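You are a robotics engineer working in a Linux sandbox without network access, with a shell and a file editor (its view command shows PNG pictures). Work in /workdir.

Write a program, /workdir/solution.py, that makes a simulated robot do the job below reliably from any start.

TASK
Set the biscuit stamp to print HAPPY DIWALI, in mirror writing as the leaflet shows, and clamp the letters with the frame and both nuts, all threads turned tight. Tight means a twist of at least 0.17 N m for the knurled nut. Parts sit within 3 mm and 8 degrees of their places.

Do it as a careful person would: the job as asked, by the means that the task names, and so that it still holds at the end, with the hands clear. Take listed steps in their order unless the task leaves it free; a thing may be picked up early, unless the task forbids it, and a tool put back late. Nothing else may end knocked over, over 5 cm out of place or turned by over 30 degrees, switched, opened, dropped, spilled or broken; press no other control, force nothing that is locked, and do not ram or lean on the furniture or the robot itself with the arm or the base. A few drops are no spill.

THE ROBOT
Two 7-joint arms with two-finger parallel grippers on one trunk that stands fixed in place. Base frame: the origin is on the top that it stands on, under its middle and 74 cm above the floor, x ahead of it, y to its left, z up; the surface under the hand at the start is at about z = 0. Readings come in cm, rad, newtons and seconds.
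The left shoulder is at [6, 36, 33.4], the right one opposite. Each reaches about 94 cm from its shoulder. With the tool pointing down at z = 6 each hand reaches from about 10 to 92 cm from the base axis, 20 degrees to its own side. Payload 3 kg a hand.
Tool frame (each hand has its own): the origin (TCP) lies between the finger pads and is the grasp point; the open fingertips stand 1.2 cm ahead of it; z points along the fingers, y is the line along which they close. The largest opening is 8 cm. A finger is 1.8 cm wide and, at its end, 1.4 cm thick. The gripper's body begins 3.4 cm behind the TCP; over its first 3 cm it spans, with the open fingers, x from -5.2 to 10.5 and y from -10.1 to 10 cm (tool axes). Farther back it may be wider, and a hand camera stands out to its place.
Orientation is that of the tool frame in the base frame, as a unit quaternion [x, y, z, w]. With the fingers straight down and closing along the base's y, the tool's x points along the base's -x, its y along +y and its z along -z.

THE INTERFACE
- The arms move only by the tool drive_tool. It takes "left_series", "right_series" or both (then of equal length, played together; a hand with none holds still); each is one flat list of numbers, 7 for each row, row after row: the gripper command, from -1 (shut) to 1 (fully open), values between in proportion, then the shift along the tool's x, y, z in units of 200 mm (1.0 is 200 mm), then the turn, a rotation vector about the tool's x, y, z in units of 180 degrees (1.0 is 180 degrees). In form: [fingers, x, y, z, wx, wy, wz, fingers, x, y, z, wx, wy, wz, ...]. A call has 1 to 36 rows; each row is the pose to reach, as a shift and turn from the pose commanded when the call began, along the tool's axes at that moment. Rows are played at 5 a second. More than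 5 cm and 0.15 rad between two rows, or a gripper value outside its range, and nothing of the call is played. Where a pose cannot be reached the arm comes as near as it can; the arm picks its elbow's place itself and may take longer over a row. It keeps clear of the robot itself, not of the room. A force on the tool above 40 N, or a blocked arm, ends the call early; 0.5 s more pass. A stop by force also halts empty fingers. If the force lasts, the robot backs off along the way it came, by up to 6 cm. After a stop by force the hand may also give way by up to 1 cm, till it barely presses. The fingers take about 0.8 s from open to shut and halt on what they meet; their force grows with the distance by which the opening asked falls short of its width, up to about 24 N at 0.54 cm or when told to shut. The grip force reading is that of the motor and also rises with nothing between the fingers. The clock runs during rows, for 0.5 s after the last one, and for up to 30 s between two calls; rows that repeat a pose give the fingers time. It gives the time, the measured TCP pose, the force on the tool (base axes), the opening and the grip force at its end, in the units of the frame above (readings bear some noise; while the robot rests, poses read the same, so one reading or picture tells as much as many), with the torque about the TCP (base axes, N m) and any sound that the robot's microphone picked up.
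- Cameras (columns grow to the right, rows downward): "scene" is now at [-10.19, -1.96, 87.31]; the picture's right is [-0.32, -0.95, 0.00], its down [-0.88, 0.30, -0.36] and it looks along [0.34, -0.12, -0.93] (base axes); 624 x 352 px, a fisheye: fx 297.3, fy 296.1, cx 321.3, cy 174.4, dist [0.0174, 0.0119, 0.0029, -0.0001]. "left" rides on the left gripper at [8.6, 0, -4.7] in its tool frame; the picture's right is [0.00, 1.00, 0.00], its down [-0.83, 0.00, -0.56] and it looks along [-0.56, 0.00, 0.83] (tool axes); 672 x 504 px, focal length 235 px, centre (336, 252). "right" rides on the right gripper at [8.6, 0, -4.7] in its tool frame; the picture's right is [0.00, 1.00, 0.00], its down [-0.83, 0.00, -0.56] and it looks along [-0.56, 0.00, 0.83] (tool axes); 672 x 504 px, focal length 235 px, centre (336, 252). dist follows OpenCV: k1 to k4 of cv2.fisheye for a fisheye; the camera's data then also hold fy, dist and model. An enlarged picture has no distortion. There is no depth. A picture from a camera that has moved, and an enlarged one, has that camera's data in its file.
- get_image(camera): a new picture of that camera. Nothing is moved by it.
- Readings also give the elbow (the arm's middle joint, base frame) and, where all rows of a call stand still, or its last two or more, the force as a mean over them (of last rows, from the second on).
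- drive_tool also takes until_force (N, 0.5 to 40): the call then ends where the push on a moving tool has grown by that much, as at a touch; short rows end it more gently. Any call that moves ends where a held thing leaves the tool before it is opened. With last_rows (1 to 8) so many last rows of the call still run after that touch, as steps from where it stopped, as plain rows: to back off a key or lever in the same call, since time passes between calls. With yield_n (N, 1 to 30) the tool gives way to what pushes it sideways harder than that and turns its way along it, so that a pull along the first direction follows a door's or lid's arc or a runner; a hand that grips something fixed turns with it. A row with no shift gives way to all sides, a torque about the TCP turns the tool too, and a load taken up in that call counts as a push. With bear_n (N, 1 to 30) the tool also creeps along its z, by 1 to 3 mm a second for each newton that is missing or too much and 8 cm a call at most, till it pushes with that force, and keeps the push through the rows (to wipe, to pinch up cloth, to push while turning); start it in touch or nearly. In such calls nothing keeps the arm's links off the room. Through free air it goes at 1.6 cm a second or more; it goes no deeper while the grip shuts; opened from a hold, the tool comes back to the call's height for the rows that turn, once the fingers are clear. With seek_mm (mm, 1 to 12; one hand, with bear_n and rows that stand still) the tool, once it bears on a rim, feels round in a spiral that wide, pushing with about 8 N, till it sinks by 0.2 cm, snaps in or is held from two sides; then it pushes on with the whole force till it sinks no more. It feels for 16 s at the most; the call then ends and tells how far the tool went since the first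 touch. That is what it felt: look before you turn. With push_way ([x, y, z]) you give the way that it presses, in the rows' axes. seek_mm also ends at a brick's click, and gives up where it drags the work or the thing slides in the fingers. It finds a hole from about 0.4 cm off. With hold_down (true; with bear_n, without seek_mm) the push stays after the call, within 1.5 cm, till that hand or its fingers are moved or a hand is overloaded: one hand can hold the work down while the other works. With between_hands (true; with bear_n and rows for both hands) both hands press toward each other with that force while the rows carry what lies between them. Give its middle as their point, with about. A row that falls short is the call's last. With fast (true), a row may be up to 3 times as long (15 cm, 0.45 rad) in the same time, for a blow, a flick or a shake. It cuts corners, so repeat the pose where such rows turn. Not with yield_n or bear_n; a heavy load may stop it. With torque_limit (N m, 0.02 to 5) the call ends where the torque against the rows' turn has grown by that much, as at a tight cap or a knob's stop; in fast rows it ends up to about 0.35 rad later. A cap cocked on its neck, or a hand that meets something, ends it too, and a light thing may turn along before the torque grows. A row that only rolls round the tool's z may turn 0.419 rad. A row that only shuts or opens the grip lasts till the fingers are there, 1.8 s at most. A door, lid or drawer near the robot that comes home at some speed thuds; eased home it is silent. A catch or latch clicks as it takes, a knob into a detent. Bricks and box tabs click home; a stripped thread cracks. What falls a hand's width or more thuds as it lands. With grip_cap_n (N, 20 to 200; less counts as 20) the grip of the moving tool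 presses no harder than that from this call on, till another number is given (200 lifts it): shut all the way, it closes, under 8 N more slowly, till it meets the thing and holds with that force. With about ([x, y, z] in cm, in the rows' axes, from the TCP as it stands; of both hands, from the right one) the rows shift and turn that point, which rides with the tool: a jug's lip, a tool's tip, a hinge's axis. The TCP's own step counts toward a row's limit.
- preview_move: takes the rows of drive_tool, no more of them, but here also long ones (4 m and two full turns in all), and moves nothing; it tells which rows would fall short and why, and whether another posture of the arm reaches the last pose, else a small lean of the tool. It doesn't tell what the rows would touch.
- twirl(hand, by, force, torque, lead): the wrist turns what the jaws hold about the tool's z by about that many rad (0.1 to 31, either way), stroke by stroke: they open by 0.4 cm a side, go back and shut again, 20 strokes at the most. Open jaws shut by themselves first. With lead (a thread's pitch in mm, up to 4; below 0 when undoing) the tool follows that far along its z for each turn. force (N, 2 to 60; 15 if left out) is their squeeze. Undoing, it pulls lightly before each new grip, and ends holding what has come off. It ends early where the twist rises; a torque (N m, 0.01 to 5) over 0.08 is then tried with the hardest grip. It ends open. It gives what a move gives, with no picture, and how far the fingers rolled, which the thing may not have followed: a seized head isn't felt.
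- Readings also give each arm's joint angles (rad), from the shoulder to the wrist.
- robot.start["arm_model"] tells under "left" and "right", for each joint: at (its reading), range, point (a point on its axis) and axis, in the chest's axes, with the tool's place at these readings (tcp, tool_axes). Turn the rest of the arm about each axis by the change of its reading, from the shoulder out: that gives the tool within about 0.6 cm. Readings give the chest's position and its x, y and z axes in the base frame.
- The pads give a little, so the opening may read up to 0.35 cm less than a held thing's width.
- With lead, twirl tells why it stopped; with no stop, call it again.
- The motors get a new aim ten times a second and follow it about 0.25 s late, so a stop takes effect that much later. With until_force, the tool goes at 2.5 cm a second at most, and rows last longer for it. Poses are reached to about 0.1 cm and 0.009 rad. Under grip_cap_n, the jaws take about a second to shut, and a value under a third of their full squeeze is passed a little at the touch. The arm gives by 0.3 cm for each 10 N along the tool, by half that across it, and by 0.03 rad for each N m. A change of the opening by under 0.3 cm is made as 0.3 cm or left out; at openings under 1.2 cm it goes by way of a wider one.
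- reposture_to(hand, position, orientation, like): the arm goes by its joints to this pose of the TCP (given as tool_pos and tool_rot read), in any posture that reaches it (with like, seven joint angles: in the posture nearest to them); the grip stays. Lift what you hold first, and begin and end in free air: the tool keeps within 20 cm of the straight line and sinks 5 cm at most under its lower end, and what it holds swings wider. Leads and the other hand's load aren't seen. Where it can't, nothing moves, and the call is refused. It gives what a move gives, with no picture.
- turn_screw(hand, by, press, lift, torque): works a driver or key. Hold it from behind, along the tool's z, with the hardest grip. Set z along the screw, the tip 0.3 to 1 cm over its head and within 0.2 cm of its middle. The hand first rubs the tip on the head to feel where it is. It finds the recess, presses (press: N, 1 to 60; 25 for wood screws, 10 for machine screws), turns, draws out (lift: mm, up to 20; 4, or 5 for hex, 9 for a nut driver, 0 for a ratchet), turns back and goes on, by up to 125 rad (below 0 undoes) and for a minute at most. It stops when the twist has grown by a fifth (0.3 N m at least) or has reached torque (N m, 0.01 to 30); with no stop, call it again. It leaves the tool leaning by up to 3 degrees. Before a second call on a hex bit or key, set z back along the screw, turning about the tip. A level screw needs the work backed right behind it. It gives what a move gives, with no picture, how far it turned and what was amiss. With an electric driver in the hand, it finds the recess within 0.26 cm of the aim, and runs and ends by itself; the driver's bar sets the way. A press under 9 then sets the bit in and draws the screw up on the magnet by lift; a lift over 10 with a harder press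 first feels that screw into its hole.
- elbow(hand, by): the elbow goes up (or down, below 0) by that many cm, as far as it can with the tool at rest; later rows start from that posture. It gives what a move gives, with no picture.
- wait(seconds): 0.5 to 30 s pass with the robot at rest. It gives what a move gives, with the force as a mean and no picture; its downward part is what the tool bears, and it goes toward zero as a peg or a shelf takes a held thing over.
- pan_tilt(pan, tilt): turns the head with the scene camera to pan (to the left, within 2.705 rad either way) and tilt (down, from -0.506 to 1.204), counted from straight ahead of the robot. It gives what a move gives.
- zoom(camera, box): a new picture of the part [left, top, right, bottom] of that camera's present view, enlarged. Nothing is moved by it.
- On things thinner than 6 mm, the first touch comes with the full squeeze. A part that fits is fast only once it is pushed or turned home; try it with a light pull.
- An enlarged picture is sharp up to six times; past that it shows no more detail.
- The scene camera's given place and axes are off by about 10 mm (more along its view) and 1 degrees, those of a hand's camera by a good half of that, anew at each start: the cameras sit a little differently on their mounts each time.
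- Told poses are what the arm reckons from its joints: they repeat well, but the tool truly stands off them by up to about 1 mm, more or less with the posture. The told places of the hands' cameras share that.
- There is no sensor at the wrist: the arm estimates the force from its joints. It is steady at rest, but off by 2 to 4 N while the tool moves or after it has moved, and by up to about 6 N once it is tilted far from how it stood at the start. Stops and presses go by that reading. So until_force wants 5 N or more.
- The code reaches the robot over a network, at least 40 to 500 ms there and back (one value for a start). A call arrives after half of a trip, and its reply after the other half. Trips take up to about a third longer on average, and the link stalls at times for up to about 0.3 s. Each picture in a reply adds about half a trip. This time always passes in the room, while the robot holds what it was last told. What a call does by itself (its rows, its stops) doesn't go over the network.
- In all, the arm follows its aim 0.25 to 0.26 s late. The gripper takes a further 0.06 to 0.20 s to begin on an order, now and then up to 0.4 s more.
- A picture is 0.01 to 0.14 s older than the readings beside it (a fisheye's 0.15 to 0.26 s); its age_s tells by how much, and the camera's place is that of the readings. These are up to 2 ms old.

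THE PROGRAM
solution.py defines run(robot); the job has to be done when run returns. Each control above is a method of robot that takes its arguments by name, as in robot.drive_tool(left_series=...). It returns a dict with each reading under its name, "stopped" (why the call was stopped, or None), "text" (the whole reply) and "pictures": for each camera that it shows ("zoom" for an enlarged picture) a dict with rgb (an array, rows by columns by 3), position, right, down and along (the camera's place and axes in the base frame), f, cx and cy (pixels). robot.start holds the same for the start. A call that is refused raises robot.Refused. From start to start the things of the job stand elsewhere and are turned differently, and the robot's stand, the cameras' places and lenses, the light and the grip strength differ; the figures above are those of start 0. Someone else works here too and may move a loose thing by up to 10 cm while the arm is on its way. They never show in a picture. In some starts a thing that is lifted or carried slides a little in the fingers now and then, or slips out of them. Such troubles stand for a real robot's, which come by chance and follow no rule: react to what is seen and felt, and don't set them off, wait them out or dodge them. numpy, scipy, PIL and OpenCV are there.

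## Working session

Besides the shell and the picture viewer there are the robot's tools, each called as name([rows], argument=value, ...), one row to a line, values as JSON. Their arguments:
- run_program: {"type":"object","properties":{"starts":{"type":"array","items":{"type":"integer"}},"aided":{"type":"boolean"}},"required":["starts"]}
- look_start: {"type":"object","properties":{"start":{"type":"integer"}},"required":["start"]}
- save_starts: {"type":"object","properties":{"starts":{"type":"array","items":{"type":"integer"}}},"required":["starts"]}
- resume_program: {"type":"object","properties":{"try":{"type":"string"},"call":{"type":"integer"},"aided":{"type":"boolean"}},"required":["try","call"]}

Start 0 reads:
time_s: 0.0
left_tool_pos: [58.9, 31.44, 28.36]
left_tool_rot: [0.0, 1.0, 0.0, 0.0]
left_force: [0.0, 0.0, 0.0]
left_torque: [0.0, 0.0, 0.0]
left_gripper_width: 7.99
left_gripper_force: 0.0
left_joint angles: [0.072, 0.003, 0.014, 2.196, 0.0, 0.941, 0.087]
left_elbow: [14.4, 35.3, 65.0]
right_tool_pos: [58.67, -22.99, 31.16]
right_tool_rot: [0.0, 1.0, 0.0, 0.0]
right_force: [0.0, 0.0, 0.0]
right_torque: [0.0, 0.0, 0.0]
right_gripper_width: 7.99
right_gripper_force: 0.1
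right_joint angles: [0.161, 0.005, 0.082, 2.117, 0.0, 1.019, 0.243]
right_elbow: [14.2, -34.01, 65.0]
chest position: [0.01, -0.0, 33.42]
chest axes: [[1.0, 0.0, 0.0], [0.0, 1.0, 0.0], [0.0, 0.0, 1.0]]
head pan, tilt: [-0.325, 1.201]
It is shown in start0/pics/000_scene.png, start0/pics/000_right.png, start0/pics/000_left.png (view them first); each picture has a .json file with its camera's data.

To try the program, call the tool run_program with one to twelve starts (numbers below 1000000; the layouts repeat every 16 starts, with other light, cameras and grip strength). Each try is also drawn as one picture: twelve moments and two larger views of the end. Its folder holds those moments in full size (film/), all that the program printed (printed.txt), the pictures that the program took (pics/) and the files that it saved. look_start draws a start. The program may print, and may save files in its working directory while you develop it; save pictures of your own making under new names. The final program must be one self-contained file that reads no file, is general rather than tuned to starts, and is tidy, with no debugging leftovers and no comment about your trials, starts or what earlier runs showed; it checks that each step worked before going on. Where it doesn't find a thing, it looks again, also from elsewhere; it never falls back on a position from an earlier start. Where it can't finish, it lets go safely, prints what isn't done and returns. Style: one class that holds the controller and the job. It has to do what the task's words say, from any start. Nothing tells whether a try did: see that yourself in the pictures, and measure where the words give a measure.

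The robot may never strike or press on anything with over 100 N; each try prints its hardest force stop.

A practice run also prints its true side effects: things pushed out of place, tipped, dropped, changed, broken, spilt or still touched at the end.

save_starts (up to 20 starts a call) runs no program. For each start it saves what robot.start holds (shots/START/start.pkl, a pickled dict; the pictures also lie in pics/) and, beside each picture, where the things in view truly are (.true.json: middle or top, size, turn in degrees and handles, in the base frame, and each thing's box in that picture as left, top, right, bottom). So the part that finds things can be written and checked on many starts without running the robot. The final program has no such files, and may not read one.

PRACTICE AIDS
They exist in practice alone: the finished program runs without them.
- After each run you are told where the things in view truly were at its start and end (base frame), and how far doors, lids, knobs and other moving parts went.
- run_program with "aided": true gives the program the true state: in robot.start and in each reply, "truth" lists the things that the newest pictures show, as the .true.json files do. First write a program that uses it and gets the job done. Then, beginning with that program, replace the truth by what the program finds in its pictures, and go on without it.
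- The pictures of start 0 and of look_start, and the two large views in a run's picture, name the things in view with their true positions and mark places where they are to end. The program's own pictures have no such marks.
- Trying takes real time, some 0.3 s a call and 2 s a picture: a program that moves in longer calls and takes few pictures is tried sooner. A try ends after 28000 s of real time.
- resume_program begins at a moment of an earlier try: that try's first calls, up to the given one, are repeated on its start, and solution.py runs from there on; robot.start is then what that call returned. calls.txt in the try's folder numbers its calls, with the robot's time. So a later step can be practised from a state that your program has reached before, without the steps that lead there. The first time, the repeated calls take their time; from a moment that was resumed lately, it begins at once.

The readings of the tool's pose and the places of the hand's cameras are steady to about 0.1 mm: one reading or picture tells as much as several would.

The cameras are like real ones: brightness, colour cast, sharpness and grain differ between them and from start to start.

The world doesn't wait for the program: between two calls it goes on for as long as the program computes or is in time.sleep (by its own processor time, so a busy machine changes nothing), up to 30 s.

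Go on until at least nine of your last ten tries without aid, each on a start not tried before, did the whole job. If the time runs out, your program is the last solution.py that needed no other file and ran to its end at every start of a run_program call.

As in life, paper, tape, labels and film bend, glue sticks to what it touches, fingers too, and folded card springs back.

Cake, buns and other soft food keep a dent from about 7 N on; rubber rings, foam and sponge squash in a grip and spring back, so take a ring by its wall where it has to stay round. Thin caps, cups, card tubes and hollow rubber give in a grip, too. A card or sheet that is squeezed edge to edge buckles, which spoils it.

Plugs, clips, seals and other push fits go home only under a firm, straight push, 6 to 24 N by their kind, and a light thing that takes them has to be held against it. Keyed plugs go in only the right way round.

```bash
cd /workdir; ls -laR . | head -50; for f in start0/pics/*.json; do echo $f; cat $f; echo; done; nproc; free -g; python3 -c "import cv2, scipy, numpy; print(cv2.__version__, scipy.__version__, numpy.__version__)"; pip list 2>/dev/null
```

```text
.:
total 16
drwxr-xr-x  4 agent agent 4096 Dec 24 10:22 .
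drwxr-xr-x 22 root  root  4096 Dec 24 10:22 ..
drwxr-xr-x  2 agent agent 4096 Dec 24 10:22 pics
drwxr-xr-x  3 agent agent 4096 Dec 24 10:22 start0

./pics:
total 8
drwxr-xr-x 2 agent agent 4096 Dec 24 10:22 .
drwxr-xr-x 4 agent agent 4096 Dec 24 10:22 ..

./start0:
total 12
drwxr-xr-x 3 agent agent 4096 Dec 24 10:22 .
drwxr-xr-x 4 agent agent 4096 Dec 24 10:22 ..
drwxr-xr-x 2 agent agent 4096 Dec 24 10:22 pics

./start0/pics:
total 1036
drwxr-xr-x 2 agent agent   4096 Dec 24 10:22 .
drwxr-xr-x 3 agent agent   4096 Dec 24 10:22 ..
-rw-r--r-- 1 agent agent    194 Jan  1  1970 000_left.json
-rw-r--r-- 1 agent agent 354104 Jan  1  1970 000_left.png
-rw-r--r-- 1 agent agent    193 Jan  1  1970 000_right.json
-rw-r--r-- 1 agent agent 364900 Jan  1  1970 000_right.png
-rw-r--r-- 1 agent agent    271 Jan  1  1970 000_scene.json
-rw-r--r-- 1 agent agent 311570 Jan  1  1970 000_scene.png
start0/pics/000_left.json
{"position": [50.31, 31.33, 33.15], "right": [0.0012, 1.0, -0.0002], "down": [0.8277, -0.0009, 0.5612], "along": [0.5612, -0.0008, -0.8277], "f": 235.0, "cx": 336.0, "cy": 252.0, "age_s": 0.021}
start0/pics/000_right.json
{"position": [50.08, -22.96, 35.94], "right": [0.0023, 1.0, 0.0002], "down": [0.8279, -0.002, 0.5608], "along": [0.5608, -0.0011, -0.8279], "f": 235.0, "cx": 336.0, "cy": 252.0, "age_s": 0.028}
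start0/pics/000_scene.json
{"position": [-10.19, -1.96, 87.31], "right": [-0.3191, -0.9477, 0.0], "down": [-0.8833, 0.2974, -0.3624], "along": [0.3434, -0.1156, -0.932], "f": 297.3, "cx": 321.3, "cy": 174.4, "fy": 296.1, "dist": [0.0174, 0.0119, 0.0029, -0.0001], "model": "fisheye", "age_s": 0.22}
2
               total        used        free      shared  buff/cache   available
Mem:               3           0           3           0           0           3
Swap:              0           0           0
4.12.0 1.16.1 2.3.5
```

View /workdir/start0/pics/000_scene.png

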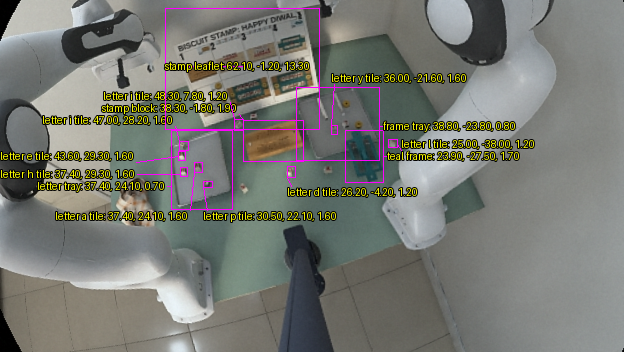

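View /workdir/start0/pics/000_right.png

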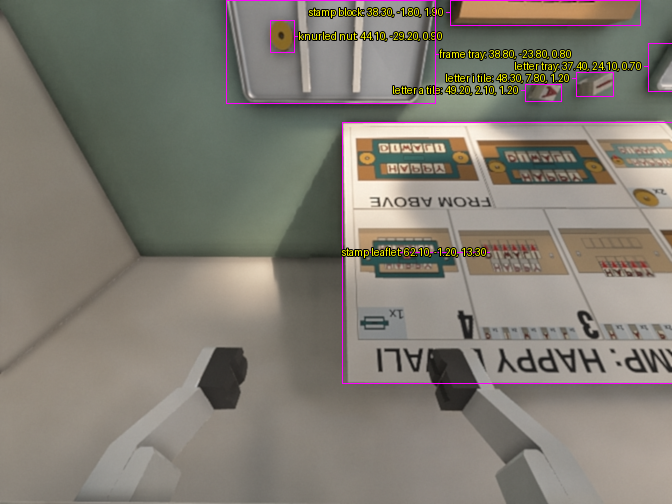

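View /workdir/start0/pics/000_left.png

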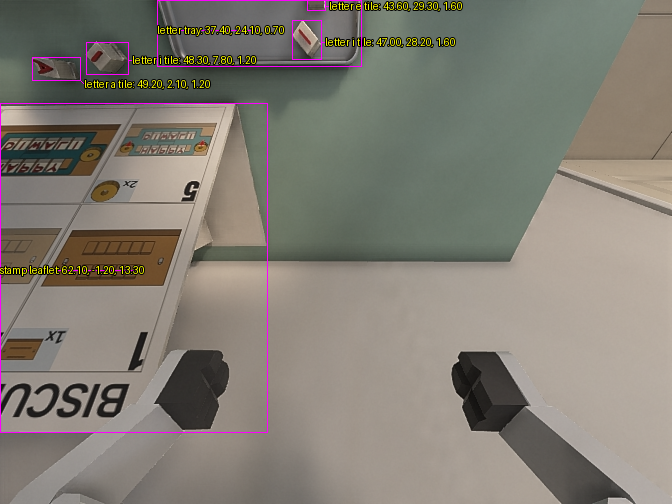

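save_starts(starts=[0,1,2,3,4,5,6,7,8,9,10,11,12,13,14,15])

```text
shots/0: start.pkl, pics/000_scene.true.json, pics/000_right.true.json, pics/000_left.true.json
shots/1: start.pkl, pics/000_scene.true.json, pics/000_right.true.json, pics/000_left.true.json
shots/2: start.pkl, pics/000_scene.true.json, pics/000_right.true.json, pics/000_left.true.json
shots/3: start.pkl, pics/000_scene.true.json, pics/000_right.true.json, pics/000_left.true.json
shots/4: start.pkl, pics/000_scene.true.json, pics/000_right.true.json, pics/000_left.true.json
shots/5: start.pkl, pics/000_scene.true.json, pics/000_right.true.json, pics/000_left.true.json
shots/6: start.pkl, pics/000_scene.true.json, pics/000_right.true.json, pics/000_left.true.json
shots/7: start.pkl, pics/000_scene.true.json, pics/000_right.true.json, pics/000_left.true.json
shots/8: start.pkl, pics/000_scene.true.json, pics/000_right.true.json, pics/000_left.true.json
shots/9: start.pkl, pics/000_scene.true.json, pics/000_right.true.json, pics/000_left.true.json
shots/10: start.pkl, pics/000_scene.true.json, pics/000_right.true.json, pics/000_left.true.json
shots/11: start.pkl, pics/000_scene.true.json, pics/000_right.true.json, pics/000_left.true.json
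shots/12: start.pkl, pics/000_scene.true.json, pics/000_right.true.json, pics/000_left.true.json
shots/13: start.pkl, pics/000_scene.true.json, pics/000_right.true.json, pics/000_left.true.json
shots/14: start.pkl, pics/000_scene.true.json, pics/000_right.true.json, pics/000_left.true.json
shots/15: start.pkl, pics/000_scene.true.json, pics/000_right.true.json, pics/000_left.true.json
```

```bash
cd /workdir; ls -R shots/0; cat shots/0/pics/000_scene.true.json; echo; python3 -c "
import pickle
d=pickle.load(open('shots/0/start.pkl','rb'))
for k,v in d.items():
    if k=='pictures':
        for c,p in v.items(): print(c,{a:(b if a!='rgb' else b.shape) for a,b in p.items()})
    else: print(k,v)
"
```

```text
shots/0:
pics
start.pkl

shots/0/pics:
000_left.json
000_left.png
000_left.true.json
000_right.json
000_right.png
000_right.true.json
000_scene.json
000_scene.png
000_scene.true.json
{"time_s": 0.0, "things": [{"name": "stamp block", "centre": [38.3, -1.8, 1.9], "size": [17.6, 9.2, 3.7], "yaw": -90.0, "tilt": 0, "foot_top_z": [0.0, 3.7], "box": [243, 120, 303, 161]}, {"name": "letter h tile", "centre": [37.4, 29.3, 1.6], "size": [1.5, 2.4, 2.4], "yaw": -90.0, "tilt": 0, "foot_top_z": [0.4, 2.8], "box": [180, 167, 187, 176]}, {"name": "letter a tile", "centre": [49.2, 2.1, 1.2], "size": [1.5, 2.4, 2.4], "yaw": -8.0, "tilt": 0, "foot_top_z": [0.0, 2.4]}, {"name": "letter p tile", "centre": [30.5, 22.1, 1.6], "size": [1.5, 2.4, 2.4], "yaw": -21.0, "tilt": 0, "foot_top_z": [0.4, 2.8], "box": [203, 181, 212, 187]}, {"name": "letter y tile", "centre": [36.0, -21.6, 1.6], "size": [1.5, 2.4, 2.4], "yaw": -90.0, "tilt": 0, "foot_top_z": [0.4, 2.8], "box": [331, 125, 337, 134]}, {"name": "letter d tile", "centre": [26.2, -4.2, 1.2], "size": [1.5, 2.4, 2.4], "yaw": 49.0, "tilt":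 0, "foot_top_z": [0.0, 2.4], "box": [287, 166, 295, 177]}, {"name": "letter i tile", "centre": [47.0, 28.2, 1.6], "size": [1.5, 2.4, 2.4], "yaw": 136.0, "tilt": 0, "foot_top_z": [0.4, 2.8], "box": [179, 141, 188, 150]}, {"name": "letter a tile", "centre": [37.4, 24.1, 1.6], "size": [1.5, 2.4, 2.4], "yaw": -90.0, "tilt": 0, "foot_top_z": [0.4, 2.8], "box": [194, 162, 202, 172]}, {"name": "letter l tile", "centre": [25.0, -38.0, 1.2], "size": [1.5, 2.4, 2.4], "yaw": -32.0, "tilt": 0, "foot_top_z": [0.0, 2.4], "box": [388, 139, 397, 147]}, {"name": "letter i tile", "centre": [48.3, 7.8, 1.2], "size": [1.5, 2.4, 2.4], "yaw": 30.0, "tilt": 0, "foot_top_z": [0.0, 2.4], "box": [234, 119, 243, 130]}, {"name": "teal frame", "centre": [23.9, -27.5, 1.7], "size": [17.2, 8.4, 1.4], "yaw": -1.0, "tilt": 7, "foot_top_z": [0.0, 3.4], "box": [345, 130, 383, 182]}, {"name": "knurled nut", "centre": [44.1, -29.2, 0.9], "size": [2.5, 2.5, 1.0], "yaw": -140.0, "tilt": 0, "foot_top_z": [0.4, 1.5]}, {"name": "letter e tile", "centre": [43.6, 29.3, 1.6], "size": [1.5, 2.4, 2.4], "yaw": -90.0, "tilt": 0, "foot_top_z": [0.4, 2.8], "box": [178, 151, 185, 160]}, {"name": "stamp leaflet", "centre": [62.1, -1.2, 13.3], "size": [42.0, 19.3, 26.5], "yaw": -89.0, "tilt": 0, "foot_top_z": [0.0, 26.5], "box": [165, 8, 319, 129]}, {"name": "letter tray", "centre": [37.4, 24.1, 0.7], "size": [18.5, 23.0, 1.4], "yaw": -90.0, "tilt": 0, "foot_top_z": [0.0, 1.4], "box": [171, 130, 232, 209]}, {"name": "frame tray", "centre": [38.8, -23.8, 0.8], "size": [21.5, 23.0, 1.6], "yaw": -90.0, "tilt": 0, "foot_top_z": [0.0, 1.6], "box": [296, 87, 379, 160]}]}
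stopped None
text time_s: 0.0
left_tool_pos: [58.9, 31.44, 28.36]
left_tool_rot: [0.0, 1.0, 0.0, 0.0]
left_force: [0.0, 0.0, 0.0]
left_torque: [0.0, 0.0, 0.0]
left_gripper_width: 7.99
left_gripper_force: 0.0
left_joint angles: [0.072, 0.003, 0.014, 2.196, 0.0, 0.941, 0.087]
left_elbow: [14.4, 35.3, 65.0]
right_tool_pos: [58.67, -22.99, 31.16]
right_tool_rot: [0.0, 1.0, 0.0, 0.0]
right_force: [0.0, 0.0, 0.0]
right_torque: [0.0, 0.0, 0.0]
right_gripper_width: 7.99
right_gripper_force: 0.1
right_joint angles: [0.161, 0.005, 0.082, 2.117, 0.0, 1.019, 0.243]
right_elbow: [14.2, -34.01, 65.0]
chest position: [0.01, -0.0, 33.42]
chest axes: [[1.0, 0.0, 0.0], [0.0, 1.0, 0.0], [0.0, 0.0, 1.0]]
head pan, tilt: [-0.325, 1.201]
time_s 0.0
left_tool_pos [58.9, 31.44, 28.36]
left_tool_rot [0.0, 1.0, 0.0, 0.0]
left_force [0.0, 0.0, 0.0]
left_torque [0.0, 0.0, 0.0]
left_gripper_width 7.99
left_gripper_force 0.0
left_joint angles [0.072, 0.003, 0.014, 2.196, 0.0, 0.941, 0.087]
left_elbow [14.4, 35.3, 65.0]
right_tool_pos [58.67, -22.99, 31.16]
right_tool_rot [0.0, 1.0, 0.0, 0.0]
right_force [0.0, 0.0, 0.0]
right_torque [0.0, 0.0, 0.0]
right_gripper_width 7.99
right_gripper_force 0.1
right_joint angles [0.161, 0.005, 0.082, 2.117, 0.0, 1.019, 0.243]
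right_elbow [14.2, -34.01, 65.0]
chest position [0.01, -0.0, 33.42]
chest axes [[1.0, 0.0, 0.0], [0.0, 1.0, 0.0], [0.0, 0.0, 1.0]]
head pan, tilt [-0.325, 1.201]
scene {'position': array([-10.19,  -1.96,  87.31]), 'right': array([-0.3191, -0.9477,  0.    ]), 'down': array([-0.8833,  0.2974, -0.3624]), 'along': array([ 0.3434, -0.1156, -0.932 ]), 'f': 297.3, 'cx': 321.3, 'cy': 174.4, 'fy': 296.1, 'dist': array([ 0.0174,  0.0119,  0.0029, -0.0001]), 'model': 'fisheye', 'age_s': 0.22, 'rgb': (352, 624, 3)}
right {'position': array([ 50.08, -22.96,  35.94]), 'right': array([2.3e-03, 1.0e+00, 2.0e-04]), 'down': array([ 0.8279, -0.002 ,  0.5608]), 'along': array([ 0.5608, -0.0011, -0.8279]), 'f': 235.0, 'cx': 336.0, 'cy': 252.0, 'age_s': 0.028, 'rgb': (504, 672, 3)}
left {'position': array([50.31, 31.33, 33.15]), 'right': array([ 1.2e-03,  1.0e+00, -2.0e-04]), 'down': array([ 0.8277, -0.0009,  0.5612]), 'along': array([ 5.612e-01, -8.000e-04, -8.277e-01]), 'f': 235.0, 'cx': 336.0, 'cy': 252.0, 'age_s': 0.021, 'rgb': (504, 672, 3)}
arm_model {'left': {'at': [0.07208, 0.00419, 0.01379, 2.19528, 0.0, 0.94161, 0.08657], 'range': [[-2.86234, 2.86234], [-1.72788, 1.72788], [-2.86234, 2.86234], [0.10472, 3.03687], [-2.86234, 2.86234], [-0.57596, 3.12414], [-3.64774, 2.07694]], 'point': [[6.0, 36.0, 0.0], [6.0, 36.0, 0.0], [6.13, 35.99, 31.6], [14.35, 35.28, 31.57], [50.13, 32.2, 15.66], [50.13, 32.2, 15.66], [58.9, 31.44, 4.97]], 'axis': [[0.0, 0.0, -1.0], [0.0721, 0.9974, 0.0], [-0.0041, 0.0003, -1.0], [0.0858, 0.9963, -0.0001], [-0.8058, 0.0695, 0.588], [0.0858, 0.9963, -0.0001], [-0.0006, 0.0001, 1.0]], 'slides': [False, False, False, False, False, False, False], 'tcp': [58.91, 31.44, -5.03], 'tool_axes': [[-1.0, -0.0006, -0.0006], [-0.0006, 1.0, -0.0001], [0.0006, -0.0001, -1.0]]},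 'right': {'at': [0.16057, 0.00506, 0.08186, 2.11708, -0.00035, 1.01927, 0.24278], 'range': [[-2.86234, 2.86234], [-1.72788, 1.72788], [-2.86234, 2.86234], [0.10472, 3.03687], [-2.86234, 2.86234], [-0.57596, 3.12414], [-3.64774, 2.07694]], 'point': [[6.0, -36.0, 0.0], [6.0, -36.0, 0.0], [6.16, -35.97, 31.6], [14.17, -33.99, 31.56], [50.11, -25.1, 18.47], [50.11, -25.1, 18.47], [58.66, -22.98, 7.77]], 'axis': [[0.0, 0.0, 1.0], [-0.1598, 0.9871, 0.0], [0.005, 0.0008, 1.0], [-0.2401, 0.9708, 0.0004], [0.8268, 0.2047, -0.5239], [-0.2403, 0.9707, 0.0001], [0.0, 0.0001, -1.0]], 'slides': [False, False, False, False, False, False, False], 'tcp': [58.66, -22.98, -2.23], 'tool_axes': [[-1.0, 0.0001, 0.0], [0.0001, 1.0, 0.0001], [0.0, 0.0001, -1.0]]}}
```

```bash
cd /workdir; cat > /tmp/lst.py <<'E'
import json,glob,pickle
for s in range(16):
    seen={}
    for c in ['scene','left','right']:
        d=json.load(open(f'shots/{s}/pics/000_{c}.true.json'))
        for t in d['things']:
            seen[(t['name'],tuple(t['centre']))]=t
    st=pickle.load(open(f'shots/{s}/start.pkl','rb'))
    print('---',s, st['left_tool_pos'],st['right_tool_pos'],st['head pan, tilt'],st['chest position'])
    for k in sorted(seen):
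        t=seen[k]; print('  ',t['name'],t['centre'],t['size'],t['yaw'],t['tilt'],t['foot_top_z'],{a:b for a,b in t.items() if a not in('name','centre','size','yaw','tilt','foot_top_z','box')} or '')
E
python3 /tmp/lst.py
python3 -c "
from PIL import Image
W=Image.new('RGB',(624*3,352*3))
for k in range(2):
  W=Image.new('RGB',(624*3,352*3))
  for i in range(8):
    W.paste(Image.open(f'shots/{k*8+i}/pics/000_scene.png'),((i%3)*624,(i//3)*352))
  W.save(f'/tmp/m{k}.png')
"
```

```text
--- 0 [58.9, 31.44, 28.36] [58.67, -22.99, 31.16] [-0.325, 1.201] [0.01, -0.0, 33.42]
   frame tray [38.8, -23.8, 0.8] [21.5, 23.0, 1.6] -90.0 0 [0.0, 1.6] 
   knurled nut [44.1, -29.2, 0.9] [2.5, 2.5, 1.0] -140.0 0 [0.4, 1.5] 
   letter a tile [37.4, 24.1, 1.6] [1.5, 2.4, 2.4] -90.0 0 [0.4, 2.8] 
   letter a tile [49.2, 2.1, 1.2] [1.5, 2.4, 2.4] -8.0 0 [0.0, 2.4] 
   letter d tile [26.2, -4.2, 1.2] [1.5, 2.4, 2.4] 49.0 0 [0.0, 2.4] 
   letter e tile [43.6, 29.3, 1.6] [1.5, 2.4, 2.4] -90.0 0 [0.4, 2.8] 
   letter h tile [37.4, 29.3, 1.6] [1.5, 2.4, 2.4] -90.0 0 [0.4, 2.8] 
   letter i tile [47.0, 28.2, 1.6] [1.5, 2.4, 2.4] 136.0 0 [0.4, 2.8] 
   letter i tile [48.3, 7.8, 1.2] [1.5, 2.4, 2.4] 30.0 0 [0.0, 2.4] 
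   letter l tile [25.0, -38.0, 1.2] [1.5, 2.4, 2.4] -32.0 0 [0.0, 2.4] 
   letter p tile [30.5, 22.1, 1.6] [1.5, 2.4, 2.4] -21.0 0 [0.4, 2.8] 
   letter tray [37.4, 24.1, 0.7] [18.5, 23.0, 1.4] -90.0 0 [0.0, 1.4] 
   letter y tile [36.0, -21.6, 1.6] [1.5, 2.4, 2.4] -90.0 0 [0.4, 2.8] 
   stamp block [38.3, -1.8, 1.9] [17.6, 9.2, 3.7] -90.0 0 [0.0, 3.7] 
   stamp leaflet [62.1, -1.2, 13.3] [42.0, 19.3, 26.5] -89.0 0 [0.0, 26.5] 
   teal frame [23.9, -27.5, 1.7] [17.2, 8.4, 1.4] -1.0 7 [0.0, 3.4] 
--- 1 [64.96, 18.39, 32.63] [51.11, -24.46, 31.92] [0.082, 1.059] [0.02, 0.0, 33.41]
   frame tray [38.8, -28.8, 0.8] [21.5, 23.0, 1.6] -90.0 0 [0.0, 1.6] 
   knurled nut [23.6, -18.6, 0.5] [2.5, 2.5, 1.0] -8.0 0 [0.0, 1.1] 
   knurled nut [36.1, -34.9, 0.9] [2.5, 2.5, 1.0] 95.0 0 [0.4, 1.5] 
   letter a tile [54.0, 24.8, 1.2] [1.5, 2.4, 2.4] 178.0 0 [0.0, 2.4] 
   letter i tile [40.6, 13.8, 1.6] [1.5, 2.4, 2.4] 158.0 0 [0.4, 2.8] 
   letter i tile [45.7, 3.9, 1.2] [1.5, 2.4, 2.4] 48.0 0 [0.0, 2.4] 
   letter l tile [26.2, -10.4, 1.2] [1.5, 2.4, 2.4] -8.0 0 [0.0, 2.4] 
   letter p tile [13.7, 7.7, 1.2] [1.5, 2.4, 2.4] -137.0 0 [0.0, 2.4] 
   letter t tile [36.0, -31.0, 1.6] [1.5, 2.4, 2.4] -90.0 0 [0.4, 2.8] 
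   letter tray [38.5, 18.2, 0.7] [18.5, 23.0, 1.4] -90.0 0 [0.0, 1.4] 
   letter w tile [48.0, -1.4, 1.2] [1.5, 2.4, 2.4] 162.0 0 [0.0, 2.4] 
   letter y tile [36.0, -26.6, 1.6] [1.5, 2.4, 2.4] -90.0 0 [0.4, 2.8] 
   stamp block [36.0, -6.3, 1.9] [17.6, 9.2, 3.7] -91.0 0 [0.0, 3.7] 
   stamp leaflet [61.9, -4.9, 13.3] [42.0, 19.3, 26.5] -88.0 0 [0.0, 26.5] 
   teal frame [24.8, -36.7, 1.7] [17.2, 8.4, 1.4] 70.0 9 [-0.1, 3.5] 
--- 2 [46.15, 40.36, 32.54] [54.24, -7.28, 31.97] [-0.36, 1.038] [-0.0, 0.0, 33.41]
   knurled nut [28.7, 0.3, 0.5] [2.5, 2.5, 1.0] 0.0 0 [0.0, 1.1] 
   knurled nut [29.6, -10.3, 0.9] [2.5, 2.5, 1.0] 57.0 0 [0.4, 1.5] 
   letter a tile [38.8, 27.7, 1.6] [1.5, 2.4, 2.4] -90.0 0 [0.4, 2.8] 
   letter a tile [47.3, 26.7, 1.6] [1.5, 2.4, 2.4] -26.0 0 [0.4, 2.8] 
   letter d tile [33.0, 43.0, 1.2] [1.5, 2.4, 2.4] 168.0 0 [0.0, 2.4] 
   letter e tile [45.0, 32.9, 1.6] [1.5, 2.4, 2.4] -90.0 0 [0.4, 2.8] 
   letter h tile [38.8, 32.9, 1.6] [1.5, 2.4, 2.4] -90.0 0 [0.4, 2.8] 
   letter i tile [28.0, 6.4, 1.2] [1.5, 2.4, 2.4] -117.0 0 [0.0, 2.4] 
   letter i tile [29.4, 14.7, 1.2] [1.5, 2.4, 2.4] 93.0 0 [0.0, 2.4] 
   letter l tile [40.1, -31.3, 1.2] [1.5, 2.4, 2.4] -6.0 0 [0.0, 2.4] 
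   letter p tile [9.6, 19.8, 1.2] [1.5, 2.4, 2.4] -71.0 0 [0.0, 2.4] 
   letter p tile [49.0, 14.8, 1.2] [1.5, 2.4, 2.4] 173.0 0 [0.0, 2.4] 
   letter tray [38.8, 27.7, 0.7] [18.5, 23.0, 1.4] -90.0 0 [0.0, 1.4] 
   stamp block [38.8, 4.1, 1.9] [17.6, 9.2, 3.7] -83.0 0 [0.0, 3.7] 
   stamp leaflet [63.3, 8.2, 13.3] [42.0, 19.3, 26.5] -90.0 0 [0.0, 26.5] 
   teal frame [44.8, -18.8, 2.3] [17.2, 8.4, 1.4] -90.0 0 [1.6, 3.0] 
--- 3 [50.78, 19.46, 26.8] [49.95, -25.28, 25.1] [-0.026, 0.763] [-0.01, 0.0, 33.4]
   knurled nut [22.0, -37.3, 0.5] [2.5, 2.5, 1.0] 168.0 0 [0.0, 1.1] 
   knurled nut [48.7, -34.2, 0.9] [2.5, 2.5, 1.0] -122.0 0 [0.4, 1.5] 
   letter a tile [38.8, 17.7, 1.6] [1.5, 2.4, 2.4] -90.0 0 [0.4, 2.8] 
   letter a tile [45.5, 31.3, 1.2] [1.5, 2.4, 2.4] 132.0 0 [0.0, 2.4] 
   letter d tile [48.8, -14.6, 1.2] [1.5, 2.4, 2.4] 36.0 0 [0.0, 2.4] 
   letter e tile [45.0, 22.9, 1.6] [1.5, 2.4, 2.4] -90.0 0 [0.4, 2.8] 
   letter h tile [38.8, 22.9, 1.6] [1.5, 2.4, 2.4] -90.0 0 [0.4, 2.8] 
   letter i tile [26.5, -5.0, 1.2] [1.5, 2.4, 2.4] -101.0 0 [0.0, 2.4] 
   letter i tile [46.3, 2.3, 1.2] [1.5, 2.4, 2.4] -127.0 0 [0.0, 2.4] 
   letter l tile [20.5, 1.4, 1.2] [1.5, 2.4, 2.4] -131.0 0 [0.0, 2.4] 
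   letter p tile [20.6, 6.3, 1.2] [1.5, 2.4, 2.4] -53.0 0 [0.0, 2.4] 
   letter p tile [23.9, 15.1, 1.2] [1.5, 2.4, 2.4] 58.0 0 [0.0, 2.4] 
   letter w tile [41.3, -37.7, 1.6] [1.5, 2.4, 2.4] -5.0 0 [0.4, 2.8] 
   letter y tile [36.0, -26.6, 1.6] [1.5, 2.4, 2.4] -90.0 0 [0.4, 2.8] 
   stamp block [36.8, -4.8, 1.9] [17.6, 9.2, 3.7] -90.0 0 [0.0, 3.7] 
   teal frame [24.7, -19.6, 1.5] [17.2, 8.4, 1.4] 90.0 10 [0.0, 3.1] 
--- 4 [48.86, 36.13, 27.92] [59.03, -10.04, 27.36] [0.349, 1.121] [-0.01, 0.0, 33.39]
   frame tray [38.8, -18.8, 0.8] [21.5, 23.0, 1.6] -90.0 0 [0.0, 1.6] 
   knurled nut [46.9, -1.2, 0.5] [2.5, 2.5, 1.0] -61.0 0 [0.0, 1.1] 
   knurled nut [51.7, -19.4, 0.5] [2.5, 2.5, 1.0] 98.0 0 [0.0, 1.1] 
   letter a tile [19.8, 9.0, 1.2] [1.5, 2.4, 2.4] -40.0 0 [0.0, 2.4] 
   letter a tile [38.8, 27.7, 1.6] [1.5, 2.4, 2.4] -90.0 0 [0.4, 2.8] 
   letter d tile [48.7, 13.8, 1.2] [1.5, 2.4, 2.4] 115.0 0 [0.0, 2.4] 
   letter e tile [45.0, 32.9, 1.6] [1.5, 2.4, 2.4] -90.0 0 [0.4, 2.8] 
   letter h tile [38.8, 32.9, 1.6] [1.5, 2.4, 2.4] -90.0 0 [0.4, 2.8] 
   letter i tile [22.4, 27.0, 1.2] [1.5, 2.4, 2.4] 4.0 0 [0.0, 2.4] 
   letter l tile [48.1, 8.6, 1.2] [1.5, 2.4, 2.4] -96.0 0 [0.0, 2.4] 
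   letter p tile [45.7, 41.6, 1.2] [1.5, 2.4, 2.4] 119.0 0 [0.0, 2.4] 
   letter tray [38.8, 27.7, 0.7] [18.5, 23.0, 1.4] -90.0 0 [0.0, 1.4] 
   letter w tile [20.5, -19.5, 1.2] [1.5, 2.4, 2.4] -160.0 0 [0.0, 2.4] 
   stamp block [35.7, 6.3, 1.9] [17.6, 9.2, 3.7] -83.0 0 [0.0, 3.7] 
   stamp leaflet [62.5, 7.2, 13.3] [42.0, 19.3, 26.5] -91.0 0 [0.0, 26.5] 
   teal frame [52.1, -25.4, 1.9] [17.2, 8.4, 1.4] 160.0 8 [-0.1, 3.8] 
--- 5 [59.38, 36.16, 29.04] [59.38, -15.57, 31.42] [0.087, 1.201] [0.01, -0.03, 33.39]
   frame tray [38.8, -23.8, 0.8] [21.5, 23.0, 1.6] -90.0 0 [0.0, 1.6] 
   knurled nut [18.1, -15.0, 0.5] [2.5, 2.5, 1.0] 70.0 0 [0.0, 1.1] 
   knurled nut [43.0, -16.3, 0.9] [2.5, 2.5, 1.0] -36.0 0 [0.4, 1.5] 
   letter d tile [48.7, 5.2, 1.2] [1.5, 2.4, 2.4] -34.0 0 [0.0, 2.4] 
   letter e tile [44.8, 25.6, 1.6] [1.5, 2.4, 2.4] -93.0 0 [0.4, 2.8] 
   letter l tile [46.2, -43.1, 1.2] [1.5, 2.4, 2.4] 40.0 0 [0.0, 2.4] 
   letter p tile [41.7, 39.5, 1.2] [1.5, 2.4, 2.4] -9.0 0 [0.0, 2.4] 
   letter t tile [36.0, -26.0, 1.6] [1.5, 2.4, 2.4] -90.0 0 [0.4, 2.8] 
   letter tray [38.3, 20.8, 0.7] [18.5, 23.0, 1.4] -93.0 0 [0.0, 1.4] Traceback (most recent call last):
  File "/tmp/lst.py", line 11, in <module>
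    t=seen[k]; print('  ',t['name'],t['centre'],t['size'],t['yaw'],t['tilt'],t['foot_top_z'],{a:b for a,b in t.items() if a not in('name','centre','size','yaw','tilt','foot_top_z','box')} or '')
                                                ~^^^^^^^^
KeyError: 'size'
```

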